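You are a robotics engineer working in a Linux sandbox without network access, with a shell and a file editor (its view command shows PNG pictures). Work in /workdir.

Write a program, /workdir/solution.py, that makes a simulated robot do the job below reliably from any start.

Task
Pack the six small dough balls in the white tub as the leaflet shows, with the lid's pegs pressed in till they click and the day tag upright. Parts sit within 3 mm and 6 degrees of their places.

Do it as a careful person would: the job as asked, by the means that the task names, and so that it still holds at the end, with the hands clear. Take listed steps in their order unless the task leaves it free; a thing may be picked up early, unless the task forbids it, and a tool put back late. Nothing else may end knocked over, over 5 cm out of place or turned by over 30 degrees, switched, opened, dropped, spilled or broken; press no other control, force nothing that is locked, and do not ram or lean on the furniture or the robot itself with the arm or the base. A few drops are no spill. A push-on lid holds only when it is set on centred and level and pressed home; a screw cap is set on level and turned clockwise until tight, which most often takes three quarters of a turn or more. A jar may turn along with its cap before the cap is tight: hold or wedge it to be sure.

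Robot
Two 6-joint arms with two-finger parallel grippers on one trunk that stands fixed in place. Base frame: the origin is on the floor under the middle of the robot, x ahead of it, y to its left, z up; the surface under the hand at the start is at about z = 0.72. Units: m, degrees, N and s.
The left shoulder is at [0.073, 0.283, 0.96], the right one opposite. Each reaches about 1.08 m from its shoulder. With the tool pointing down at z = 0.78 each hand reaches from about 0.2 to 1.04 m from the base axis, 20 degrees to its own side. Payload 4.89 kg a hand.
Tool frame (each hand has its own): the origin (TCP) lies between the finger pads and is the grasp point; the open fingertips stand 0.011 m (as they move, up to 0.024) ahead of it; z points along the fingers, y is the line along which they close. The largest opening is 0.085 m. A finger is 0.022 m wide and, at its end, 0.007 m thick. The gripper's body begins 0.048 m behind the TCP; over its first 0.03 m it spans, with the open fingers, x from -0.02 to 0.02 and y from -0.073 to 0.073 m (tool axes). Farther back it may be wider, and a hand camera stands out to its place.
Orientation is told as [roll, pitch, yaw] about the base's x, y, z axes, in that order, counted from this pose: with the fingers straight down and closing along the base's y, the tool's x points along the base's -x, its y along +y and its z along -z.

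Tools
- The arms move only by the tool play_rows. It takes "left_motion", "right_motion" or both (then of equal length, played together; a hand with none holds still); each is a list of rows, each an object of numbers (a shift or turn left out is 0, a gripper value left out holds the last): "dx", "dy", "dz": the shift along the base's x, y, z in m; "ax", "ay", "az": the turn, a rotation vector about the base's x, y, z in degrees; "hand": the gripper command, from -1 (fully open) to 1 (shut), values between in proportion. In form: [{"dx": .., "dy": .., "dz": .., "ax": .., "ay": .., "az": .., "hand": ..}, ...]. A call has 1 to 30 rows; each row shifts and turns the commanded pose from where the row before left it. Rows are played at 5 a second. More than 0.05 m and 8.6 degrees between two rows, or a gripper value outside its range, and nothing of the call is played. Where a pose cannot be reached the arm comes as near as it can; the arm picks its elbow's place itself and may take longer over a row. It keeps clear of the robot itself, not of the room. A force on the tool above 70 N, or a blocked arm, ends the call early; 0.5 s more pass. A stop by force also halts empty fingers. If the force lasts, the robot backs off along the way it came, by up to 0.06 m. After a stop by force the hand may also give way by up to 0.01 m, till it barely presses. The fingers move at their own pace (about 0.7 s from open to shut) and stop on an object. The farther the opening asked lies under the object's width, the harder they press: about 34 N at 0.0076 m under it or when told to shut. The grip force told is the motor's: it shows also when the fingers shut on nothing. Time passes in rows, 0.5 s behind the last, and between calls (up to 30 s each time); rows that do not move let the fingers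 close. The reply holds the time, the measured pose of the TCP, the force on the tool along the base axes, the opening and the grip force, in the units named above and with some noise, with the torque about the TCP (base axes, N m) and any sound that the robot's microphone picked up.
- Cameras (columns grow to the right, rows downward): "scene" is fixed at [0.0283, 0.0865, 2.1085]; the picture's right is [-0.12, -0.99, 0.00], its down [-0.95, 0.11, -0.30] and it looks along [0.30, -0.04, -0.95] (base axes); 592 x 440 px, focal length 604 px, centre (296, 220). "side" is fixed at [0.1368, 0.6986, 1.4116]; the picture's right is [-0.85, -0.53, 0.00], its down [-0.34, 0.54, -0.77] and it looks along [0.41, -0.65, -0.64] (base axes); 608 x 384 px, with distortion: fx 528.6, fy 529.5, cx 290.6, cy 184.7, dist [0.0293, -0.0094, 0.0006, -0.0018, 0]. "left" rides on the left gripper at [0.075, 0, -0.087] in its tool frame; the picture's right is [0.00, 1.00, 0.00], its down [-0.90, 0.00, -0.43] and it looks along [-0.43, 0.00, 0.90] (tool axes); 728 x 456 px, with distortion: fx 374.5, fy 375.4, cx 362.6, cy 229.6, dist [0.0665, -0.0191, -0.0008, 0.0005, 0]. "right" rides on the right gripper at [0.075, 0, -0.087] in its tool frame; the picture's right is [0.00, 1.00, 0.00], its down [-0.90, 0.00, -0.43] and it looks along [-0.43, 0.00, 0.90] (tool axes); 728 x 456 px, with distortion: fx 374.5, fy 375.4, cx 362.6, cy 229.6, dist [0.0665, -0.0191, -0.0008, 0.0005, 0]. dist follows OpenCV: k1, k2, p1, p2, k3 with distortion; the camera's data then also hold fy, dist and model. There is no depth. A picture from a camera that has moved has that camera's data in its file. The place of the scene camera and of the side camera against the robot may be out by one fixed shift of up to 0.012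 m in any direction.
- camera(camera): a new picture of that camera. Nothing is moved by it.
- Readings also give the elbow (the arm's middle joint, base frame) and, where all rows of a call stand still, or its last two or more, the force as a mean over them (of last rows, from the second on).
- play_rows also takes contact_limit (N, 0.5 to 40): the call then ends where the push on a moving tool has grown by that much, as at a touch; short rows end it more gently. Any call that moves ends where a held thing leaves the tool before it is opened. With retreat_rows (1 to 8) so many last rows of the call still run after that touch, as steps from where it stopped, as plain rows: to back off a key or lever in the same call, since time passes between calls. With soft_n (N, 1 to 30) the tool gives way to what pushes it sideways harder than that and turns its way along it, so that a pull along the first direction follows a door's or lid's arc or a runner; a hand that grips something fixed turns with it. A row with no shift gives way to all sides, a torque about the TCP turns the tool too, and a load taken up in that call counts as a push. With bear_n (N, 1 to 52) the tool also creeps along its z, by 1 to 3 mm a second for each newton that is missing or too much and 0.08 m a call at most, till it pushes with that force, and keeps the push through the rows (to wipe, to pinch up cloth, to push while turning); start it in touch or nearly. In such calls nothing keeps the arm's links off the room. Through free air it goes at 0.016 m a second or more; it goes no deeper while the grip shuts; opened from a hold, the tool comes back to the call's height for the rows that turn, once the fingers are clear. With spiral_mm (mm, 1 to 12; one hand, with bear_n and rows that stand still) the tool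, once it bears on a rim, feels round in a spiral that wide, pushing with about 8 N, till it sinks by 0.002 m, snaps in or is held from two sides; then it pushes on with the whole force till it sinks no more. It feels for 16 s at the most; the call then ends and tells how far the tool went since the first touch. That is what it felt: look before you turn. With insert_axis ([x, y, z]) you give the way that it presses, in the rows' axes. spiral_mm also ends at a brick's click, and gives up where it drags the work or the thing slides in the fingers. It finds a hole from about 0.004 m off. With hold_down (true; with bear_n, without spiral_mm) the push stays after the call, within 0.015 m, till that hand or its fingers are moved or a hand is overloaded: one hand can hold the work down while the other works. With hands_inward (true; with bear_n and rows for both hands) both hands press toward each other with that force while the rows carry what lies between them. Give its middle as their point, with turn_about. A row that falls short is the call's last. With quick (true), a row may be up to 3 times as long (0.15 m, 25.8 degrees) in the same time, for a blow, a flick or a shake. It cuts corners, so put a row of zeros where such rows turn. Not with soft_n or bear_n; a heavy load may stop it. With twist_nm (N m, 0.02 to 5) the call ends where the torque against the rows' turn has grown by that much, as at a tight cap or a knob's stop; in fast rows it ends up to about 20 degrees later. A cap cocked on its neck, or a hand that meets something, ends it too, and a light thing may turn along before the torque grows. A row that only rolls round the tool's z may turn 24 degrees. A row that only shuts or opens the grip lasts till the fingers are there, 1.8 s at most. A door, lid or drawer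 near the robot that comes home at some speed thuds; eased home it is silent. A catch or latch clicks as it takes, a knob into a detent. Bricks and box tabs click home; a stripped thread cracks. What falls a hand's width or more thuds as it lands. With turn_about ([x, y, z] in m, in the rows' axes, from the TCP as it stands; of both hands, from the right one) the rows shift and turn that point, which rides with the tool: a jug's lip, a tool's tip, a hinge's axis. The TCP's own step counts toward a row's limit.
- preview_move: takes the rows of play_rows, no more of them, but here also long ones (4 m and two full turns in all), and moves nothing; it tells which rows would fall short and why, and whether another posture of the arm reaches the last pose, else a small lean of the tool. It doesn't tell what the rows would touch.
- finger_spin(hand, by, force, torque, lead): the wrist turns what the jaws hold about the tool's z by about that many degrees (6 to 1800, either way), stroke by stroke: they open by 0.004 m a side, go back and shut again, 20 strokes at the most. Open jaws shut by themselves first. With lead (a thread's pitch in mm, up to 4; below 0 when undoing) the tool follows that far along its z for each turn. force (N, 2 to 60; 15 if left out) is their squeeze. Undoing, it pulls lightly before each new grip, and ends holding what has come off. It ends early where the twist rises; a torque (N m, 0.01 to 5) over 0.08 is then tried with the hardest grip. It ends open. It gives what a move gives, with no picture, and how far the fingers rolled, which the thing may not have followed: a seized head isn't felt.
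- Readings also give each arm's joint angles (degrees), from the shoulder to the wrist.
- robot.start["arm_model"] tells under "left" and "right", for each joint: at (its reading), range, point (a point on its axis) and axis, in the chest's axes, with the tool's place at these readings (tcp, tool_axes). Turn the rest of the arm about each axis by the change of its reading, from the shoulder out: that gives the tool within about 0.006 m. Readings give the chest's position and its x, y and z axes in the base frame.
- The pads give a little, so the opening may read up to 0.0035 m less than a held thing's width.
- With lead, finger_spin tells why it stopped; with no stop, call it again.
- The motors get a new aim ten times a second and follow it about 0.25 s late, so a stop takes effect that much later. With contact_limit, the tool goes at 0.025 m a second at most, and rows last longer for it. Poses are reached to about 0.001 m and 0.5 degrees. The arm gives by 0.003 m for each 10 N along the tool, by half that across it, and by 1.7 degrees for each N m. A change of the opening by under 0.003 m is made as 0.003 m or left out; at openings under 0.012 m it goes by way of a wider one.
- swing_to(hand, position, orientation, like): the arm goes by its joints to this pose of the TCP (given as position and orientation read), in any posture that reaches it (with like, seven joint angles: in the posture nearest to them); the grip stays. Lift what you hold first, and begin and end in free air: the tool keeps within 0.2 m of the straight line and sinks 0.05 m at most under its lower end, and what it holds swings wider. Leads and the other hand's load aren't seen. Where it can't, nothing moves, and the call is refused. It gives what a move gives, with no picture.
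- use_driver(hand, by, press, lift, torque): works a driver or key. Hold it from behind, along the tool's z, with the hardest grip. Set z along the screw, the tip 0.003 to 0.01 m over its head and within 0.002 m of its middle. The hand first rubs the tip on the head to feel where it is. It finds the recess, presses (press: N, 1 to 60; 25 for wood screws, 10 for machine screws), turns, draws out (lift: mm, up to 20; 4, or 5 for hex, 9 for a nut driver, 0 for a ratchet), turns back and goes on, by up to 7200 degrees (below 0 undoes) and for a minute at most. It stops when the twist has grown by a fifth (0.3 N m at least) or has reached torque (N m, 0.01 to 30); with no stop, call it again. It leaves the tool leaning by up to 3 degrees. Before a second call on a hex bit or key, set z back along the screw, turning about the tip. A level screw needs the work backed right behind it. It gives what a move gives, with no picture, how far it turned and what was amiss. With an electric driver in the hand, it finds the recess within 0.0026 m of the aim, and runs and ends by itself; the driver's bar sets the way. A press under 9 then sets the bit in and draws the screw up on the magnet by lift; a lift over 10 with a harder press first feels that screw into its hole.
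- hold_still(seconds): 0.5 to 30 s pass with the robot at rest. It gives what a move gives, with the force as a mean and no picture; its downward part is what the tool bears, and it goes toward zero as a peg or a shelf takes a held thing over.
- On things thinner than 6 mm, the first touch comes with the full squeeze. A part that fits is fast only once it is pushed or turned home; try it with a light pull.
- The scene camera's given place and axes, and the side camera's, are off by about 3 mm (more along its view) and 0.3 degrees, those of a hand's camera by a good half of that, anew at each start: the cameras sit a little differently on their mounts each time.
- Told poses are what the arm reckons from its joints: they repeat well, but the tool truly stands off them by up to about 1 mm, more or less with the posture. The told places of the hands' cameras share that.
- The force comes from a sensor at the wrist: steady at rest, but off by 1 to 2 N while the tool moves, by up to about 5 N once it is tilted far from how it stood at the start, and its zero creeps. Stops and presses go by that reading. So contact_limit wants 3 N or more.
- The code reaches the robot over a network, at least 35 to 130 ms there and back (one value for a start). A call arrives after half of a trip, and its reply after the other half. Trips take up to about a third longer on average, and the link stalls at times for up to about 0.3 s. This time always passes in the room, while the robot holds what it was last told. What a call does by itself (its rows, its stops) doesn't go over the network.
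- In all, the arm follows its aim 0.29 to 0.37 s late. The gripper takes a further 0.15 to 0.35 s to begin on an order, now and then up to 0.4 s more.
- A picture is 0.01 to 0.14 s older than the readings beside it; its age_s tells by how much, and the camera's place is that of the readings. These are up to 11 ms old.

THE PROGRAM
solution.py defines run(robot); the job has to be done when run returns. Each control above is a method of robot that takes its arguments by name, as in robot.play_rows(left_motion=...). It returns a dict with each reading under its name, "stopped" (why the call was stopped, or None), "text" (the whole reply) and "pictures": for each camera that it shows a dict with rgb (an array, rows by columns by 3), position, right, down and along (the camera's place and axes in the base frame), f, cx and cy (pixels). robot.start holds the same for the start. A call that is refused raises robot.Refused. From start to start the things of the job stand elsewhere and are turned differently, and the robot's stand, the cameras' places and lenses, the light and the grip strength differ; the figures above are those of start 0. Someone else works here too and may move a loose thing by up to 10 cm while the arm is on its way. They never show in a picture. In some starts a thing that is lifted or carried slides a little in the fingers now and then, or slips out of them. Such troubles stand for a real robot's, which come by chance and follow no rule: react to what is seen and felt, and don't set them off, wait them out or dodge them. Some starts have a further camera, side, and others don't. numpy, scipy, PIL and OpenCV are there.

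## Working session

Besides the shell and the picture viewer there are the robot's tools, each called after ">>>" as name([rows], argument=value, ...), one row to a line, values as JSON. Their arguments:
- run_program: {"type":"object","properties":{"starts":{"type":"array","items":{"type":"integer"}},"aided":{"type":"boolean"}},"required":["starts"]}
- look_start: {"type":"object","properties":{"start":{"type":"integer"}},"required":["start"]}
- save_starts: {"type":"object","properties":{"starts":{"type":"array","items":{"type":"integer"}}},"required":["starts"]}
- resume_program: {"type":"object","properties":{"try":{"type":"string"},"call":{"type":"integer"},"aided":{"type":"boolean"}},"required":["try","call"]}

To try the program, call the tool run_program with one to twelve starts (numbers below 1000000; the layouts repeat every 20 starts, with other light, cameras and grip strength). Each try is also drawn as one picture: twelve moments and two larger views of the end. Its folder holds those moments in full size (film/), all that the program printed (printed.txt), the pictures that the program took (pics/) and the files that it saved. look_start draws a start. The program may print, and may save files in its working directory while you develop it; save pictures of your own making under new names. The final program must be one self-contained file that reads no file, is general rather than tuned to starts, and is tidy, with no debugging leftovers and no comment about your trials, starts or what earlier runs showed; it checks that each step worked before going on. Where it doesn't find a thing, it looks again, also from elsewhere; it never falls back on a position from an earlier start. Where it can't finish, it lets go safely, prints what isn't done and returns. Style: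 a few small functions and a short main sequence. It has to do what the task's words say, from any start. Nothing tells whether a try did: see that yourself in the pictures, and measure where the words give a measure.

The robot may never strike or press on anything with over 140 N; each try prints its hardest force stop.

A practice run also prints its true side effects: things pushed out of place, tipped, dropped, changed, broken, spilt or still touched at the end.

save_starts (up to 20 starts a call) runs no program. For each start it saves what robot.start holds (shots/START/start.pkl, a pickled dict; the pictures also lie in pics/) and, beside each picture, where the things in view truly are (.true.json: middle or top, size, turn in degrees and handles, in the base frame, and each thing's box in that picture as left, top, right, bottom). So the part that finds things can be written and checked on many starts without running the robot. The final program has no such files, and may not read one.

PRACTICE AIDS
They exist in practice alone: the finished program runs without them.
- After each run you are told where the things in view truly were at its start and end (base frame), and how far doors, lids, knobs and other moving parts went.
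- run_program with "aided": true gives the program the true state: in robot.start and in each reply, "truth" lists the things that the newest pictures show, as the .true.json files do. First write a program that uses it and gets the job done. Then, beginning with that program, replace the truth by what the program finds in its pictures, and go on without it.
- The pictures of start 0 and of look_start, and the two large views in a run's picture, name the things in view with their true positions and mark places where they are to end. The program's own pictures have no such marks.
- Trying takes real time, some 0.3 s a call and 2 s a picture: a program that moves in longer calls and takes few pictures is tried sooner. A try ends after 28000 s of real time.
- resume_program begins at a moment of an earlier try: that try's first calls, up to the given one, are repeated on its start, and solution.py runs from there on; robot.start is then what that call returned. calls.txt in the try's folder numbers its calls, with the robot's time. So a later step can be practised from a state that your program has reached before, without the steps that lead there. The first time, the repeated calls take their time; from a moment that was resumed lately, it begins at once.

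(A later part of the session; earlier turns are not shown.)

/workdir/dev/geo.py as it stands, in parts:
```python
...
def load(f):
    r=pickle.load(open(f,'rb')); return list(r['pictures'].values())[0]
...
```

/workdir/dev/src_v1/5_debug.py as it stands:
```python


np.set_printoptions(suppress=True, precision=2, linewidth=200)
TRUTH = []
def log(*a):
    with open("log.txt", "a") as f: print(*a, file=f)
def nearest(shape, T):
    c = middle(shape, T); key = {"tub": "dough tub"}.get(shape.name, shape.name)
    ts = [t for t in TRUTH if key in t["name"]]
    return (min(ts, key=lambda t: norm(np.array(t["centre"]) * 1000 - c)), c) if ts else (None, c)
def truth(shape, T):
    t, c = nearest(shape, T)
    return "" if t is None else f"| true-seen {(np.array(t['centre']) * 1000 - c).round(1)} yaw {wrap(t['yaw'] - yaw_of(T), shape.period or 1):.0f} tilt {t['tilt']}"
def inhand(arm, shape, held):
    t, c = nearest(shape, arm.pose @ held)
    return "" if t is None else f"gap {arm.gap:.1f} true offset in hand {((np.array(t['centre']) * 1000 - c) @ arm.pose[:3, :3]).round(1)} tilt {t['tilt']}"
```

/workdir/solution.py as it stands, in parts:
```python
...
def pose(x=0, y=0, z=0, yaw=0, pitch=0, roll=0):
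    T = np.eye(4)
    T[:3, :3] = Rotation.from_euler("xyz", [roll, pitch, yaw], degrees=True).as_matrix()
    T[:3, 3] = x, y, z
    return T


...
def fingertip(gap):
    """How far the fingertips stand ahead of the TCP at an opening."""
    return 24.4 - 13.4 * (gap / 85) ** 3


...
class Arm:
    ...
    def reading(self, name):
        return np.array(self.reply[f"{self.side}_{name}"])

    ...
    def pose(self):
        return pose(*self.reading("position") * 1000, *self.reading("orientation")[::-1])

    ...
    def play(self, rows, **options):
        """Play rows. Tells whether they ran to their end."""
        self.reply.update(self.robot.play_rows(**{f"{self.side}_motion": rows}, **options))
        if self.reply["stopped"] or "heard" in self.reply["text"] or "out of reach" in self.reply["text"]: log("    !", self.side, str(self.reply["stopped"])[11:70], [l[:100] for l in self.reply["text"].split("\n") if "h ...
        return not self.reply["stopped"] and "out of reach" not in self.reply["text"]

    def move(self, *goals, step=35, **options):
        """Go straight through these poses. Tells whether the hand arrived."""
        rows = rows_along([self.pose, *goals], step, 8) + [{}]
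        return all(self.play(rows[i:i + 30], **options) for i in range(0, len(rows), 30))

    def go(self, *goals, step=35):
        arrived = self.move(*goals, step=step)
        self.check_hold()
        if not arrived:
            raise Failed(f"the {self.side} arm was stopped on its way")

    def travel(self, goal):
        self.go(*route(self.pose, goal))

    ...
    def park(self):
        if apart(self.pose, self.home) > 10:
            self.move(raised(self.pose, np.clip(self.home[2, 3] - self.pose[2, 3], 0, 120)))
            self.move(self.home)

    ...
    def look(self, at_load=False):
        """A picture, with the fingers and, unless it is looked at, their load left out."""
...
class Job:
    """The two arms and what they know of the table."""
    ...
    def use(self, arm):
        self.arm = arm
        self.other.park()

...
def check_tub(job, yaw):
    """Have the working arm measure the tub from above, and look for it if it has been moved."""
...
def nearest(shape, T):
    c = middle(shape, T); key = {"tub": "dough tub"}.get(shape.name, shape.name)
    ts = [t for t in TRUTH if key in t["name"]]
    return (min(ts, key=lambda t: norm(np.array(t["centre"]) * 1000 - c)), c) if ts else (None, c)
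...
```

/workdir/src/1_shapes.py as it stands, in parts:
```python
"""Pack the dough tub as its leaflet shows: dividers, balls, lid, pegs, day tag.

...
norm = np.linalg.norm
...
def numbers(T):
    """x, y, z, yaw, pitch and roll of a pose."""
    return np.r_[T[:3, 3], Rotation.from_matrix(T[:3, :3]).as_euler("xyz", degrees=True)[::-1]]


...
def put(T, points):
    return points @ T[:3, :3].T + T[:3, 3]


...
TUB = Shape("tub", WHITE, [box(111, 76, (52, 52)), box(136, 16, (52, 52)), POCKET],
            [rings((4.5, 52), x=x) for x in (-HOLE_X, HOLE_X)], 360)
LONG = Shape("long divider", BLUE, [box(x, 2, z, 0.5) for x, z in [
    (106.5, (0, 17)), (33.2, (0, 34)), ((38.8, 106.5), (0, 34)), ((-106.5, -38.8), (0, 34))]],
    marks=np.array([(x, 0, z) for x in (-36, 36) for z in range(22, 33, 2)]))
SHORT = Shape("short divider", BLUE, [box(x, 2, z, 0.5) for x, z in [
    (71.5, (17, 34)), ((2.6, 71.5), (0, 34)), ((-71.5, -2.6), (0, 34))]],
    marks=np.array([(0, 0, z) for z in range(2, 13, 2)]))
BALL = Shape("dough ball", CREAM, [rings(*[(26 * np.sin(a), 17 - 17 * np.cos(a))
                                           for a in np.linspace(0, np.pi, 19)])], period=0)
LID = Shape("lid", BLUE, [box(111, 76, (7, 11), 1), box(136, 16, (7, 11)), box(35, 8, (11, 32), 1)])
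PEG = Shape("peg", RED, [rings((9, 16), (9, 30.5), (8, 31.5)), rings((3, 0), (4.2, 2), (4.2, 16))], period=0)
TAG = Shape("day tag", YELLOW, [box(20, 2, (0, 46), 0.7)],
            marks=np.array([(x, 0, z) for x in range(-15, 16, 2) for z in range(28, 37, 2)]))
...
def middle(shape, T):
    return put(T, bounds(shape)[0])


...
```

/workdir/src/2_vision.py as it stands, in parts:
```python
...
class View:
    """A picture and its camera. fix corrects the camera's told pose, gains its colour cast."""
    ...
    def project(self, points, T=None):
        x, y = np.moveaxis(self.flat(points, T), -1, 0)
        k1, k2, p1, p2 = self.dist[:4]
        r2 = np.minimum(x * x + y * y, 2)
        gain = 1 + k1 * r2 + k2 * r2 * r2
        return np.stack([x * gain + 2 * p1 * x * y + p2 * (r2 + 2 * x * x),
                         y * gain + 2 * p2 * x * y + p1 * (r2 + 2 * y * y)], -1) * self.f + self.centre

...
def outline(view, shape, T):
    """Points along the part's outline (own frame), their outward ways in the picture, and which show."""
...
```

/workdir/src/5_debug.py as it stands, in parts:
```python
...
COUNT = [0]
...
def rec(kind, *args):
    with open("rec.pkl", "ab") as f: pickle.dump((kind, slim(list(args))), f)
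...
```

```bash
cd /workdir; cat dev/tools.py; ls runs/011_start9 runs/011_start9/pics | head -30; head -c 600 runs/011_start9/calls.txt; cat build.sh; cat runs/011_start9/pics/005*.json
```

```text
import glob,json,pickle,sys,os
for f in sorted(glob.glob('/workdir/src/[12]_*.py')): exec(open(f).read())
np.set_printoptions(suppress=True,precision=2,linewidth=200)
def pic(f):
    p=json.load(open(f[:-4]+'.json')); p['rgb']=cv2.imread(f)[:,:,::-1]; return p
def handview(f,fix=np.eye(4),gap=85,mount=None):
    v=View(pic(f),fix)
    if mount is None:
        d=pickle.load(open('/workdir/shots/%d/start.pkl'%(int(f.split('_start')[1].split('/')[0])%20),'rb')); s='left' if 'left' in f else 'right'
        mount=inv(pose(*np.array(d[s+'_position'])*1000,*d[s+'_orientation'][::-1]))@camera_pose(d['pictures'][s])
    v.hand=v.told@inv(mount); v.hide(gripper(gap),v.hand,margin=4); return v
def draw(v,items,sc=1.3,crop=None,label='',reach=4):
    im=cv2.resize(v.rgb[:,:,::-1],None,fx=sc,fy=sc,interpolation=cv2.INTER_CUBIC)
    cs,_=cv2.findContours(cv2.resize(v.blind,None,fx=sc,fy=sc),cv2.RETR_LIST,cv2.CHAIN_APPROX_SIMPLE); cv2.drawContours(im,cs,-1,(255,0,255),1)
    allp=[]
    for sh,T in items:
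        P,n,shown=outline(v,sh,T); uv=(v.project(put(T,P[shown]))+.5)*sc; allp.append(uv)
        for u in uv: cv2.circle(im,tuple(u.astype(int)),1,(0,0,255) if sh.colour is not RED else (255,255,0),-1)
        e=edges(v,sh,T,reach); ins=v.coloured(sh.colour,e.pixels-np.c_[[1.5,3,5]][:,None]*e.ways).any(0)
        for u,i in zip((e.pixels+.5)*sc,ins): cv2.circle(im,tuple(u.astype(int)),1,(0,255,0) if i else (0,255,255),-1)
    if crop:
        c=np.vstack(allp); c=(c.min(0)+c.max(0))/2 if len(c) else np.array(im.shape[1::-1])/2
        x,y=np.clip(c-np.array(crop)/2,0,np.maximum(np.array(im.shape[1::-1])-crop,0)).astype(int); im=im[y:y+crop[1],x:x+crop[0]]
    if v.rgb.shape[1]==728: im=im[::-1,::-1]
    im=np.ascontiguousarray(im); cv2.putText(im,label,(4,14),0,.5,(0,255,255),1); return im
def tile(ims,W=1800,out='/workdir/pics/a.png'):
    rows=[[]]
    for i in ims:
        if sum(j.shape[1] for j in rows[-1])+i.shape[1]>W: rows.append([])
        rows[-1].append(i)
    o=[]
    for r in rows:
        h=max(i.shape[0] for i in r); R=np.hstack([np.pad(i,((0,h-i.shape[0]),(0,0),(0,0))) for i in r]); o.append(np.pad(R,((0,3),(0,W-R.shape[1]),(0,0))))
    cv2.imwrite(out,np.vstack(o))
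runs/011_start9:
calls.txt
film
film.png
log.txt
pics
printed.txt
rec.pkl
solution.py

runs/011_start9/pics:
000_left.json
000_left.png
000_right.json
000_right.png
000_scene.json
000_scene.png
000_side.json
000_side.png
006_scene.json
006_scene.png
009_right.json
009_right.png
012_right.json
012_right.png
014_right.json
014_right.png
021_left.json
021_left.png
023_left.json
1 1.1 s play_rows
2 3.6 s play_rows
3 5.0 s play_rows
4 8.9 s play_rows
5 9.0 s camera
6 9.9 s preview_move
7 13.6 s play_rows
8 13.8 s camera
9 15.5 s play_rows
10 15.6 s camera
11 17.6 s play_rows
12 17.7 s camera
13 21.2 s play_rows
14 25.4 s play_rows
15 25.4 s preview_move
16 30.8 s play_rows
17 30.9 s camera
18 34.2 s play_rows
19 34.3 s camera
20 37.7 s play_rows
21 37.8 s camera
22 39.4 s play_rows
23 39.5 s camera
24 42.8 s play_rows
25 42.9 s camera
26 45.0 s play_rows
27 50.2 s play_rows
28 50.3 s preview_move
29 54.2 s play_rows
30 54.3 s camera
31 57.6 s play_rows
32 57.7 s camera#!/bin/bash
cd /workdir
if [ "$1" = final ]; then cat src/[1-4]*.py | grep -v '#D$' > solution.py; else cat src/[1-5]*.py > solution.py; fi
python -m pyflakes solution.py 2>/dev/null || python -c "import ast;ast.parse(open('solution.py').read())"
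wc -l solution.pycat: 'runs/011_start9/pics/005*.json': No such file or directory
```

```bash
cd /workdir; cat > dev/off.py <<'EOF'
import glob,json,pickle,sys,os,zlib,warnings
warnings.simplefilter("ignore")
SRC=os.environ.get("SRC","/workdir/src")
for f in sorted(glob.glob(SRC+'/[1-4]_*.py')): exec("\n".join(l for l in open(f).read().split("\n") if not l.endswith("#D")))
np.set_printoptions(suppress=True,precision=2,linewidth=200,legacy="1.25")
SH={s.name:s for s in (TUB,LONG,SHORT,BALL,LID,PEG,TAG)}
def six(T,n=1): return "["+" ".join(f"{a:g}" for a in numbers(T).round(n)+0.0)+"]"
def pic(f):
    p=json.load(open(f[:-4]+'.json')); p['rgb']=cv2.imread(f)[:,:,::-1]; return p
def records(run,kinds=None):
    files=[f for f in sorted(glob.glob(f'/workdir/runs/{run}/pics/*_*.png'),key=lambda f:int(os.path.basename(f).split('_')[0])) if ('left' in f or 'right' in f) and not os.path.basename(f).startswith('000')]
    def fat(a):
        if isinstance(a,list): return [fat(b) for b in a]
        if isinstance(a,tuple) and len(a) and isinstance(a[0],str) and a[0]=='view':
            d=a[1]; f=files[d['meta']['n']-1]
            v=View(pic(f),np.eye(4),d['meta']['gains']); assert abs(v.told-d['told']).max()<.2,(f,)
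            v.__dict__.update({k:x for k,x in d.items() if k not in('blind','heights')}); v.file=f
            v.blind=np.frombuffer(zlib.decompress(d['blind']),np.uint8).reshape(v.rgb.shape[:2]).copy()
            v.heights=None if d['heights'] is None else np.frombuffer(zlib.decompress(d['heights']),np.float32).reshape(1300,1800)
            return v
        if isinstance(a,tuple) and len(a) and isinstance(a[0],str) and a[0]=='shape': return SH[a[1]] if a[2]==SH[a[1]].sunk else SH[a[1]]._replace(sunk=a[2])
        return a
    with open(f'/workdir/runs/{run}/rec.pkl','rb') as fh:
        while True:
            try: kind,args=pickle.load(fh)
            except EOFError: return
            if kinds is None or kind in kinds: yield kind,fat(args)
def true_of(views,shape,T):
    c=middle(shape,T); key={"tub":"dough tub"}.get(shape.name,shape.name)
    ts=[t for v in views for t in v.meta['truth'] if key in t['name']]
    return min(ts,key=lambda t:norm(np.array(t['centre'])*1000-c)) if ts else None
def err(views,shape,T):
    t=true_of(views,shape,T)
    return None if t is None else np.array(t['centre'])*1000-middle(shape,T)
def draw(v,items,sc=1.0,crop=None,label='',flip=True):
    im=cv2.resize(v.rgb[:,:,::-1],None,fx=sc,fy=sc,interpolation=cv2.INTER_CUBIC)
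    cs,_=cv2.findContours(cv2.resize(v.blind,None,fx=sc,fy=sc),cv2.RETR_LIST,cv2.CHAIN_APPROX_SIMPLE); cv2.drawContours(im,cs,-1,(255,0,255),1)
    allp=[]
    for k,(sh,T) in enumerate(items):
        P,n,shown=outline(v,sh,T); uv=(v.project(put(T,P[shown]))+.5)*sc; allp.append(uv)
        for u in uv: cv2.circle(im,tuple(u.astype(int)),1,[(0,0,255),(0,255,0),(0,255,255),(255,255,0)][k%4],-1)
    if crop:
        c=np.vstack(allp); c=(c.min(0)+c.max(0))/2 if len(c) else np.array(im.shape[1::-1])/2
        x,y=np.clip(c-np.array(crop)/2,0,np.maximum(np.array(im.shape[1::-1])-crop,0)).astype(int); im=im[y:y+crop[1],x:x+crop[0]]
    if flip and v.rgb.shape[1]==728: im=im[::-1,::-1]
    im=np.ascontiguousarray(im); cv2.putText(im,label,(4,14),0,.5,(0,0,0),3); cv2.putText(im,label,(4,14),0,.5,(0,255,255),1); return im
def tile(ims,W=1800,out='/workdir/pics/a.png'):
    rows=[[]]
    for i in ims:
        if sum(j.shape[1] for j in rows[-1])+i.shape[1]>W: rows.append([])
        rows[-1].append(i)
    o=[]
    for r in rows:
        h=max(i.shape[0] for i in r); R=np.hstack([np.pad(i,((0,h-i.shape[0]),(0,0),(0,0))) for i in r]); o.append(np.pad(R,((0,3),(0,W-R.shape[1]),(0,0))))
    cv2.imwrite(out,np.vstack(o))
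EOF
cat > dev/u1.py <<'EOF'
exec(open('/workdir/dev/off.py').read())
ims=[]
for run,idx in (('011_start6',(0,2)),('011_start9',(2,6)),('011_start10',(2,))):
    for i,(k,(views,shape,hand,held,cs,cT)) in enumerate(records(run,['slide'])):
        if i in idx:
            ims+=[draw(views[1],[(shape,hand@held)],.8,label=f'{run} {i}')]
            if i==2 and run!='011_start10' and run!='011_start9': ims+=[draw(views[0],[(shape,hand@held)],.8)]
tile(ims)
EOF
python dev/u1.py
```

```text
(no output)
```

View /workdir/pics/a.png

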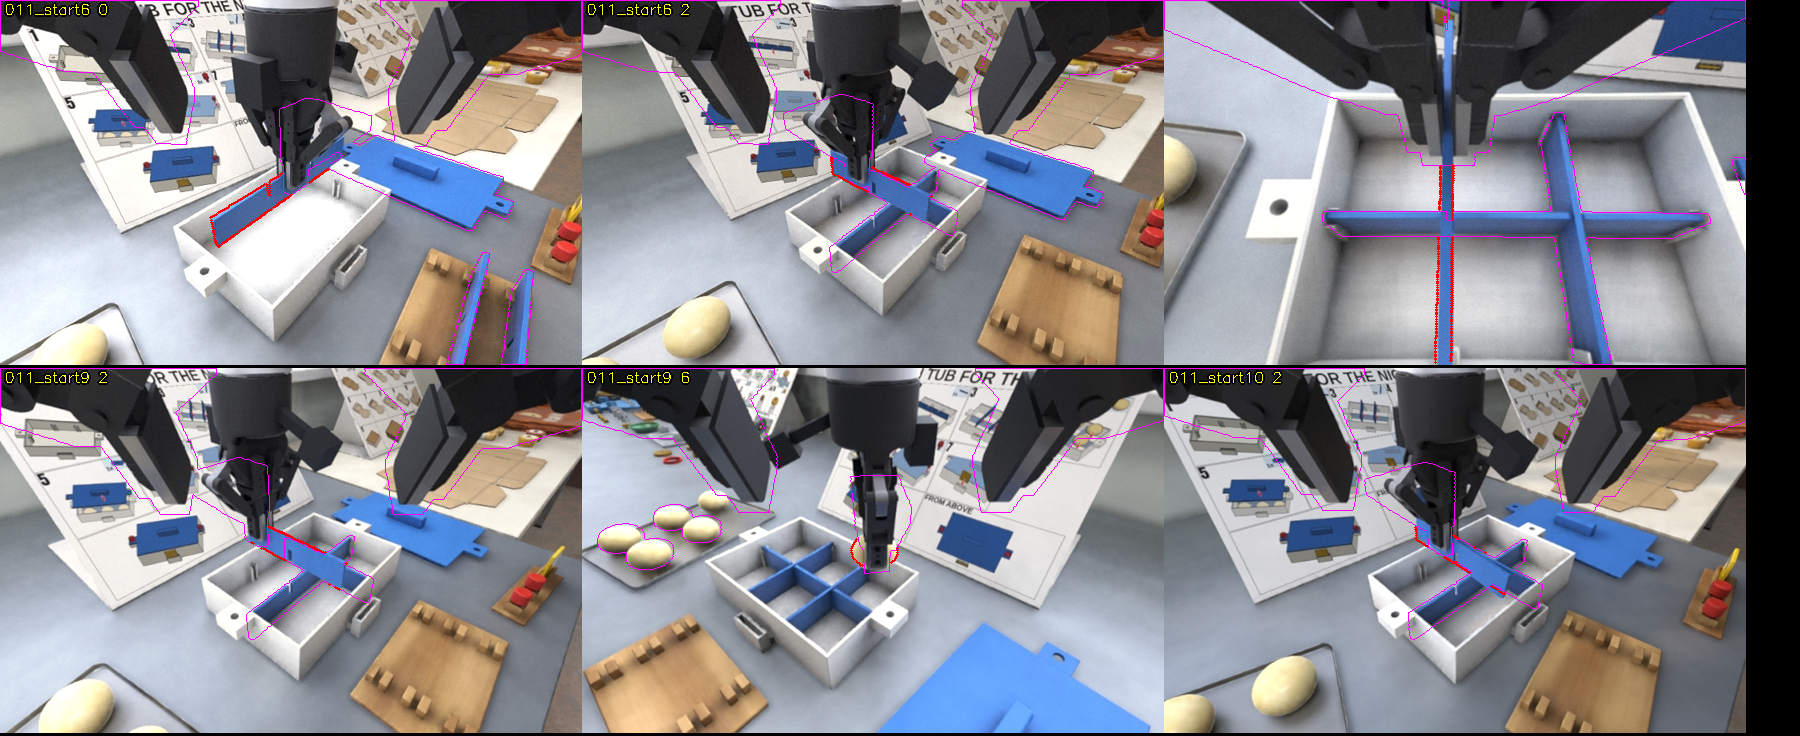

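```bash
cd /workdir; python - <<'EOF'
import json,glob,collections
for s in range(20):
    d=collections.defaultdict(set)
    for f in glob.glob(f'shots/{s}/pics/*.true.json'):
        t=json.load(open(f)); t=t if isinstance(t,list) else t.get('things',t)
        for o in t:
            if any(k in o['name'] for k in ('ball','peg','tag','tub','divider','tray')): d[o['name']].add(tuple(o['size']))
    print(s,{k:v for k,v in d.items() if s==0 or 'dough ball' in k})
EOF
cat > dev/u2.py <<'EOF'
exec(open('/workdir/dev/off.py').read())
ims=[]
for run,idx in (('011_start9',(3,7)),('011_start10',(3,))):
    for i,(k,(views,shape,T,gh)) in enumerate(records(run,['last'])):
        if i in idx: ims+=[draw(views[0],[(shape,T)],1.2,crop=(440,400),label=f'{run} {i}')]
for run in ('011_start9','011_start10'):
    for i,(k,(views,shape,T)) in enumerate(records(run,['inspect'])):
        if shape.name=='dough ball' and (run,i) in (('011_start9',7),('011_start9',11),('011_start9',14),('011_start10',11)):
            ims+=[draw(v,[(shape,T)],2,crop=(300,300),label=f'{run} {i}') for v in views]
tile(ims)
EOF
python dev/u2.py
```

```text
0 {'white dough tub': {(0.272, 0.17, 0.052)}, 'long divider': {(0.213, 0.004, 0.034)}, 'short divider': {(0.143, 0.004, 0.034)}, 'small dough ball': {(0.052, 0.052, 0.034)}, 'blue tub lid': {(0.272, 0.152, 0.032)}, 'yellow day tag': {(0.04, 0.004, 0.046)}, 'red locking peg': {(0.018, 0.018, 0.032)}}
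1 {'small dough ball': {(0.052, 0.052, 0.034)}}
2 {'small dough ball': {(0.052, 0.052, 0.034)}}
3 {'small dough ball': {(0.052, 0.052, 0.034)}}
4 {'small dough ball': {(0.052, 0.052, 0.034)}}
5 {'small dough ball': {(0.052, 0.052, 0.034)}}
6 {'small dough ball': {(0.052, 0.052, 0.034)}}
7 {'small dough ball': {(0.052, 0.052, 0.034)}}
8 {'small dough ball': {(0.052, 0.052, 0.034)}}
9 {'small dough ball': {(0.052, 0.052, 0.034)}}
10 {'small dough ball': {(0.052, 0.052, 0.034)}}
11 {'small dough ball': {(0.052, 0.052, 0.034)}}
12 {'small dough ball': {(0.052, 0.052, 0.034)}}
13 {'small dough ball': {(0.052, 0.052, 0.034)}}
14 {'small dough ball': {(0.052, 0.052, 0.034)}}
15 {'small dough ball': {(0.052, 0.052, 0.034)}}
16 {'small dough ball': {(0.052, 0.052, 0.034)}}
17 {'small dough ball': {(0.052, 0.052, 0.034)}}
18 {'small dough ball': {(0.052, 0.052, 0.034)}}
19 {'small dough ball': {(0.052, 0.052, 0.034)}}
```

View /workdir/pics/a.png

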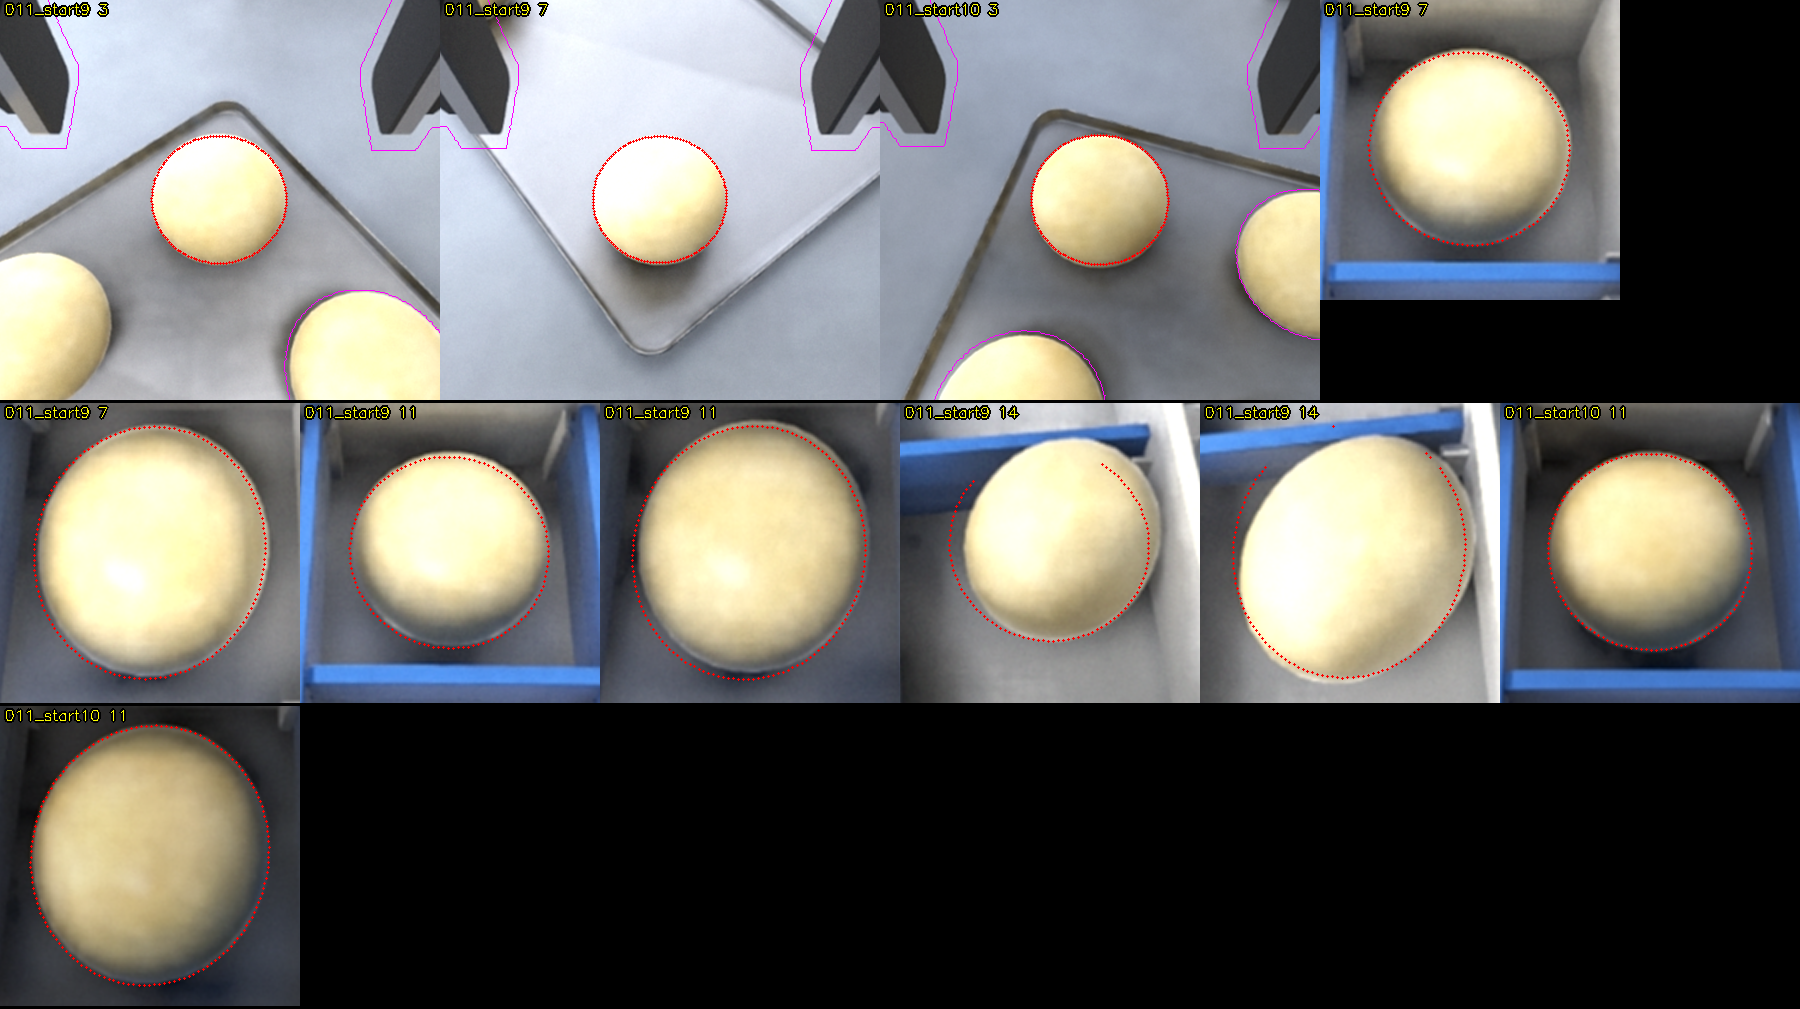

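```bash
cd /workdir; grep -n "  tub" runs/011_start9/log.txt | sed -n 1,40p | cut -c1-60 | tr '\n' ';'; awk '$2>464 && $2<470' runs/011_start9/calls.txt; tail -3 runs/011_start9/calls.txt
cat > dev/probe1.py <<'EOF'
def run(robot):
    job = Job(robot)
    R, L = job.arms
    L.fix, L.gains = pose(-0.06, 0.07, -3.44, -0.16, 0.01, 0.24), np.array([1.11, 1.07, 1])
    R.fix, R.gains = pose(-0.07, 0.02, 2.23, 0.03, 0.22, 0.2), np.array([1.09, 1.06, 1])
    job.tub = pose(451, -130, 720, -84.4)
    job.use(L)
    for _ in range(2): check_tub(job, 0)
    print("tub", six(job.tub))
    def g(o):
        L.play([{"hand": float(np.clip(1 - o / 42.65, -1, 1))}, {}, {}]); L.opening = o
        return f"{o}->{L.gap:.1f}/{L.reading('grip_force'):.1f}"
    print(*[g(o) for o in (66, 45, 54, 85, 66, 45, 54, 66, 51, 48, 45, 42, 54, 57, 60, 66, 45, 66, 45, 66, 48, 85, 56, 85, 56, 85, 16, 0, 12, 16)])
    for cell in ((0, 37), (-72, 37)):
        c = job.tub @ pose(*cell, 0, 45)
        for tipz in (33, 26, 19):
            g(40)
            L.travel(c @ pose(z=100))
            L.go(c @ pose(z=tipz + fingertip(58)), step=10)
            print("cell", cell, "tip", tipz, *[g(o) + str(L.reading("force")) for o in (54, 57, 60, 63, 66)])
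            g(50)
            L.go(c @ pose(z=100))
        check_tub(job, 0); print("tub", six(job.tub))
    for xy, seq in (((402.3, 114.4), (51, 48, 45, 42, 39)), ((324.7, 95.2), (51, 48, 45, 42, 39, 36, 33, 30, 20)), ((383.1, 192.1), (51, 48, 45))):
        g(66)
        L.travel(pose(*xy, 800)); L.go(pose(*xy, 757.5), step=10)
        print("ball", *[g(o) + f"/{L.reading('force')[2]}" for o in seq])
        g(66); L.go(pose(*xy, 800)); L.look()
    L.park()
EOF
cat src/[1-5]*.py dev/probe1.py > solution.py
```

```text
3:  tub [ -94.88 -130.52  -85.69] 0.68;10:  tub [-0.55 -0.32 -0.  ] 0.92;17:  tub [0.19 0.16 0.02] 0.86;23:  tub [0.61 0.41 0.  ] 0.35;25:  tub [0.6 0.5 0.1] 0.92;26:  tub [-0.11  0.05 -0.12] 0.35;28:  tub [ 0.29 -0.11 -0.01] 0.92;29:  tub [-0.23 -0.08 -0.09] 0.35;31:  tub [-0.02 -0.07  0.01] 0.9;35:  tub [ 0.29 -0.19 -0.11] 0.9;44:  tub [-0.13 -0.12  0.  ] 0.92;48:  tub [-0.62 -1.12 -0.17] 0.81;57:  tub [ 0.31 -0.39 -0.01] 0.9;61:  tub [-1.16 -1.37  0.89] 0.94;65:  tub [ 0.16 -0.3  -0.  ] 0.94;69:  tub [-0.01  0.33  0.02] 0.97;73:  tub [-0.08 -2.46  0.37] 0.67;87:  tub [1.03 0.21 0.1 ] 0.94;90:  tub [ 0.17 -0.21  0.08] 0.48;99:  tub [-0.19  0.27 -0.01] 0.92;103:  tub [ 0.26 -0.32  0.01] 0.89;112:  tub [-0.22  0.28  0.01] 0.94;115:  tub [0.43 0.01 0.  ] 0.91;119:  tub [-0.1  -0.43  0.  ] 0.92;124:  tub [ 0.1   0.45 -0.05] 0.81;137:  tub [-0.73  0.21  0.06] 0.87;141:  tub [ 0.23 -0.37 -0.04] 0.72;149:  tub [-0.3   0.12  0.  ] 0.95;153:  tub [0.34 0.07 0.03] 0.93;167:  tub [ 0.13  0.12 -0.01] 0.96;170:  tub [ 0.02  0.24 -0.02] 0.48;174:  tub [-0.01 -0.07 -0.04] 0.89;179:  tub [0.29 0.06 0.07] 0.6;269 465.0 s play_rows
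270 465.1 s camera
271 466.5 s play_rows
272 466.6 s camera
273 466.9 s preview_move
477 760.8 s camera
478 762.8 s play_rows
479 767.9 s play_rows
```

>>> resume_program(try="011_start9", call=272, aided=true)

```text
start 9: the program crashed; ended at 467 s after 0 calls; force stops 0; side effects: none; picture: runs/012_start9/film.png
truly, at the start (base frame, m): white dough tub middle [0.446, -0.13, 0.746], turned -86.0 degrees; long divider middle [0.317, -0.134, 0.743], turned -86.0 degrees; short divider middle [0.281, -0.136, 0.743], turned -86.0 degrees; short divider middle [0.245, -0.139, 0.743], turned -86.0 degrees; small dough ball middle [0.305, 0.174, 0.741], turned 104.0 degrees; small dough ball middle [0.325, 0.096, 0.741], turned 154.0 degrees; small dough ball middle [0.383, 0.193, 0.741], turned -156.0 degrees; small dough ball middle [0.402, 0.115, 0.741], turned -106.0 degrees; small dough ball middle [0.461, 0.212, 0.741], turned -56.0 degrees; small dough ball middle [0.48, 0.134, 0.741], turned -6.0 degrees; blue tub lid middle [0.447, -0.386, 0.736], turned -2.0 degrees; yellow day tag middle [0.238, -0.379, 0.748], turned -96.0 degrees; red locking peg middle [0.248, -0.282, 0.741], turned 84.0 degrees; red locking peg middle [0.243, -0.325, 0.741], turned 84.0 degrees; oiled steel tray middle [0.393, 0.154, 0.724], turned -76.0 degrees; leaflet middle [0.731, -0.13, 0.841], turned -85.0 degrees
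truly, at the end (base frame, m): white dough tub middle [0.441, -0.131, 0.746], turned -85.0 degrees; long divider middle [0.45, -0.129, 0.741], turned -84.0 degrees; short divider middle [0.454, -0.165, 0.741], turned -175.0 degrees; short divider middle [0.447, -0.094, 0.741], turned -175.0 degrees; small dough ball middle [0.305, 0.174, 0.741], turned 104.0 degrees; small dough ball middle [0.325, 0.096, 0.741], turned 154.0 degrees; small dough ball middle [0.383, 0.193, 0.741], turned -156.0 degrees; small dough ball middle [0.402, 0.115, 0.741], turned -106.0 degrees; small dough ball middle [0.461, 0.212, 0.741], turned -56.0 degrees; small dough ball middle [0.495, -0.198, 0.741], turned -22.0 degrees; blue tub lid middle [0.447, -0.386, 0.736], turned -2.0 degrees; yellow day tag middle [0.238, -0.379, 0.748], turned -96.0 degrees; red locking peg middle [0.248, -0.282, 0.741], turned 84.0 degrees; red locking peg middle [0.243, -0.325, 0.741], turned 84.0 degrees; leaflet middle [0.731, -0.13, 0.841], turned -85.0 degrees; divider rack middle [0.281, -0.136, 0.729], turned -86.0 degrees
truly, parts that move: brown takeaway box left lid wing turns from 90 (shut) to 0 (open) degrees: 0 at the start, 0 to 0 on the way, 0 at the end; brown takeaway box lid turns from 90 (shut) to 0 (open) degrees: 0 at the start, 0 to 0 on the way, 0 at the end
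Traceback (most recent call last):
  File "solution.py", line 1184, in run
    job = Job(robot)
  File "solution.py", line 671, in __init__
    self.arms = [Arm(robot, "right", reply), Arm(robot, "left", reply)]
                 ~~~^^^^^^^^^^^^^^^^^^^^^^^
  File "solution.py", line 488, in __init__
    self.mount = inv(self.pose) @ camera_pose(robot.start["pictures"][side])
                                              ~~~~~~~~~~~~~~~~~~~~~~~^^^^^^
KeyError: 'right'
```

```bash
cd /workdir; cat >> src/5_debug.py <<'EOF'

class Primed:
    """A robot whose start holds readings and both hand pictures, also after a resume."""
    def __init__(self, robot):
        self.robot, self.start = robot, dict(robot.start)
        if not {"left", "right"} <= set(self.start.get("pictures") or ()):
            self.start = dict(robot.hold_still(seconds=0.5))
            self.start["pictures"] = {s: robot.camera(camera=s)["pictures"][s] for s in ("left", "right")}
            COUNT[0] += 2
    def __getattr__(self, name): return getattr(self.robot, name)
EOF
sed -i 's/    job = Job(robot)/    job = Job(Primed(robot))/' dev/probe1.py; cat src/[1-5]*.py dev/probe1.py > solution.py
```

```text
(no output)
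```

>>> resume_program(try="011_start9", call=272, aided=true)

```text
start 9: the program ran to its end; ended at 695 s after 144 calls; force stops 0; side effects: db ball1 broken; db ball3 broken; picture: runs/013_start9/film.png
truly, at the start (base frame, m): white dough tub middle [0.446, -0.13, 0.746], turned -86.0 degrees; long divider middle [0.317, -0.134, 0.743], turned -86.0 degrees; short divider middle [0.281, -0.136, 0.743], turned -86.0 degrees; short divider middle [0.245, -0.139, 0.743], turned -86.0 degrees; small dough ball middle [0.305, 0.174, 0.741], turned 104.0 degrees; small dough ball middle [0.325, 0.096, 0.741], turned 154.0 degrees; small dough ball middle [0.383, 0.193, 0.741], turned -156.0 degrees; small dough ball middle [0.402, 0.115, 0.741], turned -106.0 degrees; small dough ball middle [0.461, 0.212, 0.741], turned -56.0 degrees; small dough ball middle [0.48, 0.134, 0.741], turned -6.0 degrees; blue tub lid middle [0.447, -0.386, 0.736], turned -2.0 degrees; yellow day tag middle [0.238, -0.379, 0.748], turned -96.0 degrees; red locking peg middle [0.248, -0.282, 0.741], turned 84.0 degrees; red locking peg middle [0.243, -0.325, 0.741], turned 84.0 degrees; oiled steel tray middle [0.393, 0.154, 0.724], turned -76.0 degrees; leaflet middle [0.731, -0.13, 0.841], turned -85.0 degrees
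truly, at the end (base frame, m): white dough tub middle [0.445, -0.131, 0.746], turned -83.0 degrees; long divider middle [0.455, -0.13, 0.741], turned -83.0 degrees; short divider middle [0.459, -0.166, 0.741], turned -173.0 degrees; short divider middle [0.45, -0.093, 0.741], turned -173.0 degrees; small dough ball middle [0.306, 0.173, 0.741], turned 104.0 degrees; small dough ball middle [0.325, 0.096, 0.741], turned 154.0 degrees; small dough ball middle [0.383, 0.192, 0.741], turned -157.0 degrees; small dough ball middle [0.403, 0.114, 0.741], turned -105.0 degrees; small dough ball middle [0.461, 0.212, 0.741], turned -56.0 degrees; small dough ball middle [0.499, -0.197, 0.741], turned -21.0 degrees; blue tub lid middle [0.447, -0.386, 0.736], turned -2.0 degrees; yellow day tag middle [0.238, -0.379, 0.748], turned -96.0 degrees; red locking peg middle [0.248, -0.282, 0.741], turned 84.0 degrees; red locking peg middle [0.243, -0.325, 0.741], turned 84.0 degrees; red seal ring middle [0.495, 0.575, 0.724], turned 90.0 degrees; brown takeaway box left lid wing middle [0.378, -0.632, 0.721], turned to 0.0 degrees (shut 90.0, open 0.0)
truly, parts that move: brown takeaway box left lid wing turns from 90 (shut) to 0 (open) degrees: 0 at the start, 0 to 0 on the way, 0 at the end; brown takeaway box lid turns from 90 (shut) to 0 (open) degrees: 0 at the start, 0 to 0 on the way, 0 at the end; brown takeaway box lid flap turns from 90 (shut) to 0 (open) degrees: 0 at the start, 0 to 0 on the way, 0 at the end; brown takeaway box back wall turns from 90 (shut) to 0 (open) degrees: -0 at the start, -0 to -0 on the way, -0 at the end
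tub [449.9 -130.5 720 -84.4 0 0]
66->66.4/0.1 45->45.2/0.1 54->54.5/0.2 85->85.3/0.1 66->66.4/0.0 45->45.2/0.0 54->54.5/0.0 66->66.4/0.1 51->51.3/0.0 48->48.4/0.0 45->45.2/0.1 42->42.3/0.0 54->54.5/0.0 57->57.1/0.0 60->60.3/0.0 66->66.4/0.0 45->45.2/0.1 66->66.4/0.0 45->45.2/0.1 66->66.4/0.1 48->48.4/0.0 85->85.3/0.0 56->56.3/0.1 85->85.3/0.0 56->56.3/0.1 85->85.3/0.0 16->15.9/0.1 0->0.0/26.2 12->11.9/0.0 16->15.9/0.0
cell (0, 37) tip 33 54->53.9/0.1[ 0.2 -0.2  0.6] 57->56.8/0.1[ 0.6 -0.6  0.4] 60->59.7/0.1[-0.7 -1.2  0.5] 63->62.3/0.1[-0.5  0.2  0.5] 66->66.4/0.0[0.1 0.3 2.1]
cell (0, 37) tip 26 54->53.6/0.1[0.3 0.  0.6] 57->56.3/0.0[ 0.9 -0.2  0.6] 60->58.9/0.0[0.  0.6 0.7] 63->62.3/0.1[0.9 0.  0.1] 66->66.1/0.0[-0.6 -0.3 -0.3]
cell (0, 37) tip 19 54->53.9/0.0[0.1 0.2 0.8] 57->56.8/0.0[ 2.   1.6 -0.2] 60->59.2/0.0[0.7 0.3 0.5] 63->62.1/0.1[ 0.8 -0.4  0.1] 66->64.7/0.1[-0.9 -1.6 -0.8]
tub [451 -131 720 -84 0 0]
cell (-72, 37) tip 33 54->53.9/0.0[0.2 0.  0.2] 57->57.1/0.0[0.  0.3 0.1] 60->60.0/0.0[-0.1 -1.4  0.2] 63->62.1/0.1[-1.6 -1.4  0.8] 66->65.5/0.0[-1.  -0.8 -1.7]
cell (-72, 37) tip 26 54->53.1/0.1[1.  2.3 0.9] 57->57.1/0.0[0.3 1.6 0.8] 60->59.2/0.0[ 0.5 -0.3 -0.1] 63->62.3/0.1[-0.7 -1.3 -1.4] 66->65.5/0.1[ 0.7 -1.2 -2.3]
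cell (-72, 37) tip 19 54->53.6/0.0[-0.3  1.6  0.9] 57->56.3/0.0[-0.6  0.3  0. ] 60->59.7/0.0[0.5 0.  0.4] 63->61.2/0.0[-0.7 -1.6 -0.6] 66->64.4/0.1[-0.9 -1.1 -3. ]
tub [453.9 -130.4 720 -83.3 0 0]
ball 51->51.6/0.0/-0.3 48->47.3/1.6/1.3 45->45.2/2.6/1.1 42->43.5/0.1/0.6 39->39.1/5.6/0.9
ball 51->51.3/0.2/0.9 48->48.4/2.4/-0.1 45->46.4/4.8/0.6 42->44.1/7.9/-0.2 39->46.1/12.9/1.2 36->38.3/9.2/3.0 33->36.5/10.9/2.9 30->33.6/13.1/5.5 20->27.3/30.9/6.8
ball 51->51.3/0.6/0.7 48->48.7/0.6/0.2 45->46.1/0.7/0.3
```

```bash
cd /workdir; cat > dev/probe2.py <<'EOF'
def run(robot):
    job = Job(Primed(robot))
    R, L = job.arms
    job.use(L)
    def g(o, n=2):
        ok = L.play([{"hand": float(np.clip(1 - o / 42.65, -1, 1))}] + [{}] * n); L.opening = o
        return f"{o}{'' if ok else '!'}->{L.gap:.1f}/{L.reading('grip_force'):.1f}"
    def series(n=6):
        out = []
        for _ in range(n):
            L.reply.update(robot.hold_still(seconds=0.5)); out.append(f"{L.gap:.1f}/{L.reading('grip_force'):.1f}")
        return " ".join(out) + f" F{L.reading('force')}"
    for xy, o in (((402.3, 114.4), 49), ((324.7, 95.2), 48), ((383.1, 192.1), 47), ((461, 212), 46), ((305.3, 173.6), 45)):
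        g(66)
        L.travel(pose(*xy, 800)); L.go(pose(*xy, 757.5), step=10)
        print("ball", L.reading("force"), g(o), series())
        oks = [L.move(pose(*xy, 780), step=8)]
        print("   up", oks, series(4))
        for P in (pose(xy[0] + 30, xy[1], 800, 20), pose(xy[0] - 10, xy[1], 800, -20), pose(*xy, 800)):
            oks.append(L.move(P)); oks.append(f"{L.gap:.1f}/{L.reading('grip_force'):.1f}")
        L.look(); t = nearest(BALL, L.pose @ pose(z=-33.5))[0]
        print("   carried", oks, (np.array(t["centre"]) * 1000 - L.pose[:3, 3]).round(1), t["tilt"])
        L.move(pose(*xy, 770)); L.move(pose(*xy, 757.5), step=3, contact_limit=3)
        g(66); L.go(pose(*xy, 800))
    print(t)
    L.park()
EOF
cat src/[1-5]*.py dev/probe2.py > solution.py
```

```text
(no output)
```

>>> resume_program(try="011_start9", call=272, aided=true)

```text
start 9: the program ran to its end; ended at 633 s after 120 calls; force stops 0; side effects: none; picture: runs/014_start9/film.png
truly, at the start (base frame, m): white dough tub middle [0.446, -0.13, 0.746], turned -86.0 degrees; long divider middle [0.317, -0.134, 0.743], turned -86.0 degrees; short divider middle [0.281, -0.136, 0.743], turned -86.0 degrees; short divider middle [0.245, -0.139, 0.743], turned -86.0 degrees; small dough ball middle [0.305, 0.174, 0.741], turned 104.0 degrees; small dough ball middle [0.325, 0.096, 0.741], turned 154.0 degrees; small dough ball middle [0.383, 0.193, 0.741], turned -156.0 degrees; small dough ball middle [0.402, 0.115, 0.741], turned -106.0 degrees; small dough ball middle [0.461, 0.212, 0.741], turned -56.0 degrees; small dough ball middle [0.48, 0.134, 0.741], turned -6.0 degrees; blue tub lid middle [0.447, -0.386, 0.736], turned -2.0 degrees; yellow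 day tag middle [0.238, -0.379, 0.748], turned -96.0 degrees; red locking peg middle [0.248, -0.282, 0.741], turned 84.0 degrees; red locking peg middle [0.243, -0.325, 0.741], turned 84.0 degrees; oiled steel tray middle [0.393, 0.154, 0.724], turned -76.0 degrees; leaflet middle [0.731, -0.13, 0.841], turned -85.0 degrees
truly, at the end (base frame, m): white dough tub middle [0.441, -0.131, 0.746], turned -85.0 degrees; long divider middle [0.45, -0.129, 0.741], turned -84.0 degrees; short divider middle [0.454, -0.165, 0.741], turned -175.0 degrees; short divider middle [0.447, -0.094, 0.741], turned -175.0 degrees; small dough ball middle [0.305, 0.174, 0.741], turned 104.0 degrees; small dough ball middle [0.325, 0.096, 0.741], turned 155.0 degrees; small dough ball middle [0.384, 0.192, 0.741], turned -156.0 degrees; small dough ball middle [0.404, 0.114, 0.741], turned -105.0 degrees; small dough ball middle [0.461, 0.212, 0.741], turned -56.0 degrees; small dough ball middle [0.495, -0.198, 0.741], turned -22.0 degrees; blue tub lid middle [0.447, -0.386, 0.736], turned -2.0 degrees; yellow day tag middle [0.238, -0.379, 0.748], turned -96.0 degrees; red locking peg middle [0.248, -0.282, 0.741], turned 84.0 degrees; red locking peg middle [0.243, -0.325, 0.741], turned 84.0 degrees; red seal ring middle [0.495, 0.575, 0.724], turned 90.0 degrees; brown takeaway box left lid wing middle [0.378, -0.632, 0.721], turned to 0.0 degrees (shut 90.0, open 0.0)
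truly, parts that move: brown takeaway box left lid wing turns from 90 (shut) to 0 (open) degrees: 0 at the start, 0 to 0 on the way, 0 at the end; brown takeaway box lid turns from 90 (shut) to 0 (open) degrees: 0 at the start, 0 to 0 on the way, 0 at the end; brown takeaway box lid flap turns from 90 (shut) to 0 (open) degrees: 0 at the start, 0 to 0 on the way, 0 at the end; brown takeaway box back wall turns from 90 (shut) to 0 (open) degrees: -0 at the start, -0 to -0 on the way, -0 at the end; brown takeaway box left back ear turns from 90 (shut) to 0 (open) degrees: 0 at the start, 0 to 0 on the way, 0 at the end
ball [-0.3  0.1  0.6] 49!->49.3/0.0 49.3/0.4 49.3/0.1 49.3/0.2 49.3/0.5 49.3/0.3 49.3/0.5 F[0.6 0.5 0.7]
   up [True] 49.3/0.2 49.3/0.1 49.3/0.1 49.3/0.0 F[ 0.1  0.2 -0.3]
   carried [True, True, '49.3/0.0', True, '49.3/0.0', True, '49.3/0.1'] [  2.   -2.6 -58.8] 0
ball [0.6 0.1 0.1] 48->47.3/3.0 47.3/2.9 47.3/3.1 47.3/2.8 47.3/3.4 47.3/3.0 47.3/3.2 F[0.7 0.1 2.5]
   up [True] 46.7/2.5 46.7/2.4 46.7/2.1 46.7/2.2 F[ 0.4 -0.1 -1.2]
   carried [True, True, '46.7/1.9', True, '46.7/2.7', True, '46.7/2.6'] [  0.4   0.6 -17.9] 1
ball [0.4 0.3 0.9] 47->47.6/2.0 47.6/2.0 47.6/2.4 47.6/2.5 47.6/2.6 47.6/2.4 47.6/2.3 F[0.3 0.4 2.8]
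   up [True] 47.6/1.4 47.6/1.3 47.6/1.7 47.6/2.1 F[ 0.1 -0.1 -0.3]
   carried [True, True, '47.6/1.8', True, '47.6/1.7', True, '47.6/1.5'] [  0.2   0.  -17. ] 0
ball [0.5 0.  0.6] 46->46.1/3.5 46.1/3.6 46.1/3.7 46.1/3.8 46.1/3.7 46.1/3.9 46.1/3.4 F[-0.1  0.2  2.3]
   up [True] 46.1/2.9 46.1/3.7 46.1/2.5 46.1/3.6 F[-0.1  0.8 -0.8]
   carried [True, True, '46.1/3.4', True, '46.1/3.2', True, '46.1/3.5'] [  0.4  -0.2 -17.5] 0
ball [-0.1 -0.7  0.5] 45->46.1/2.2 46.1/2.9 46.1/3.0 46.1/3.2 46.1/2.9 46.1/2.8 46.1/3.1 F[ 0.1 -1.   2.6]
   up [True] 45.5/2.2 45.5/2.3 45.5/1.9 45.5/2.3 F[ 0.3  0.  -1. ]
   carried [True, True, '45.5/2.7', True, '45.5/2.1', True, '45.5/3.3'] [ -0.8   0.7 -16.6] 0
{'name': 'small dough ball', 'centre': [0.305, 0.174, 0.783], 'size': [0.052, 0.052, 0.034], 'yaw': 104.0, 'tilt': 0, 'foot_top_z': [0.766, 0.8]}
```

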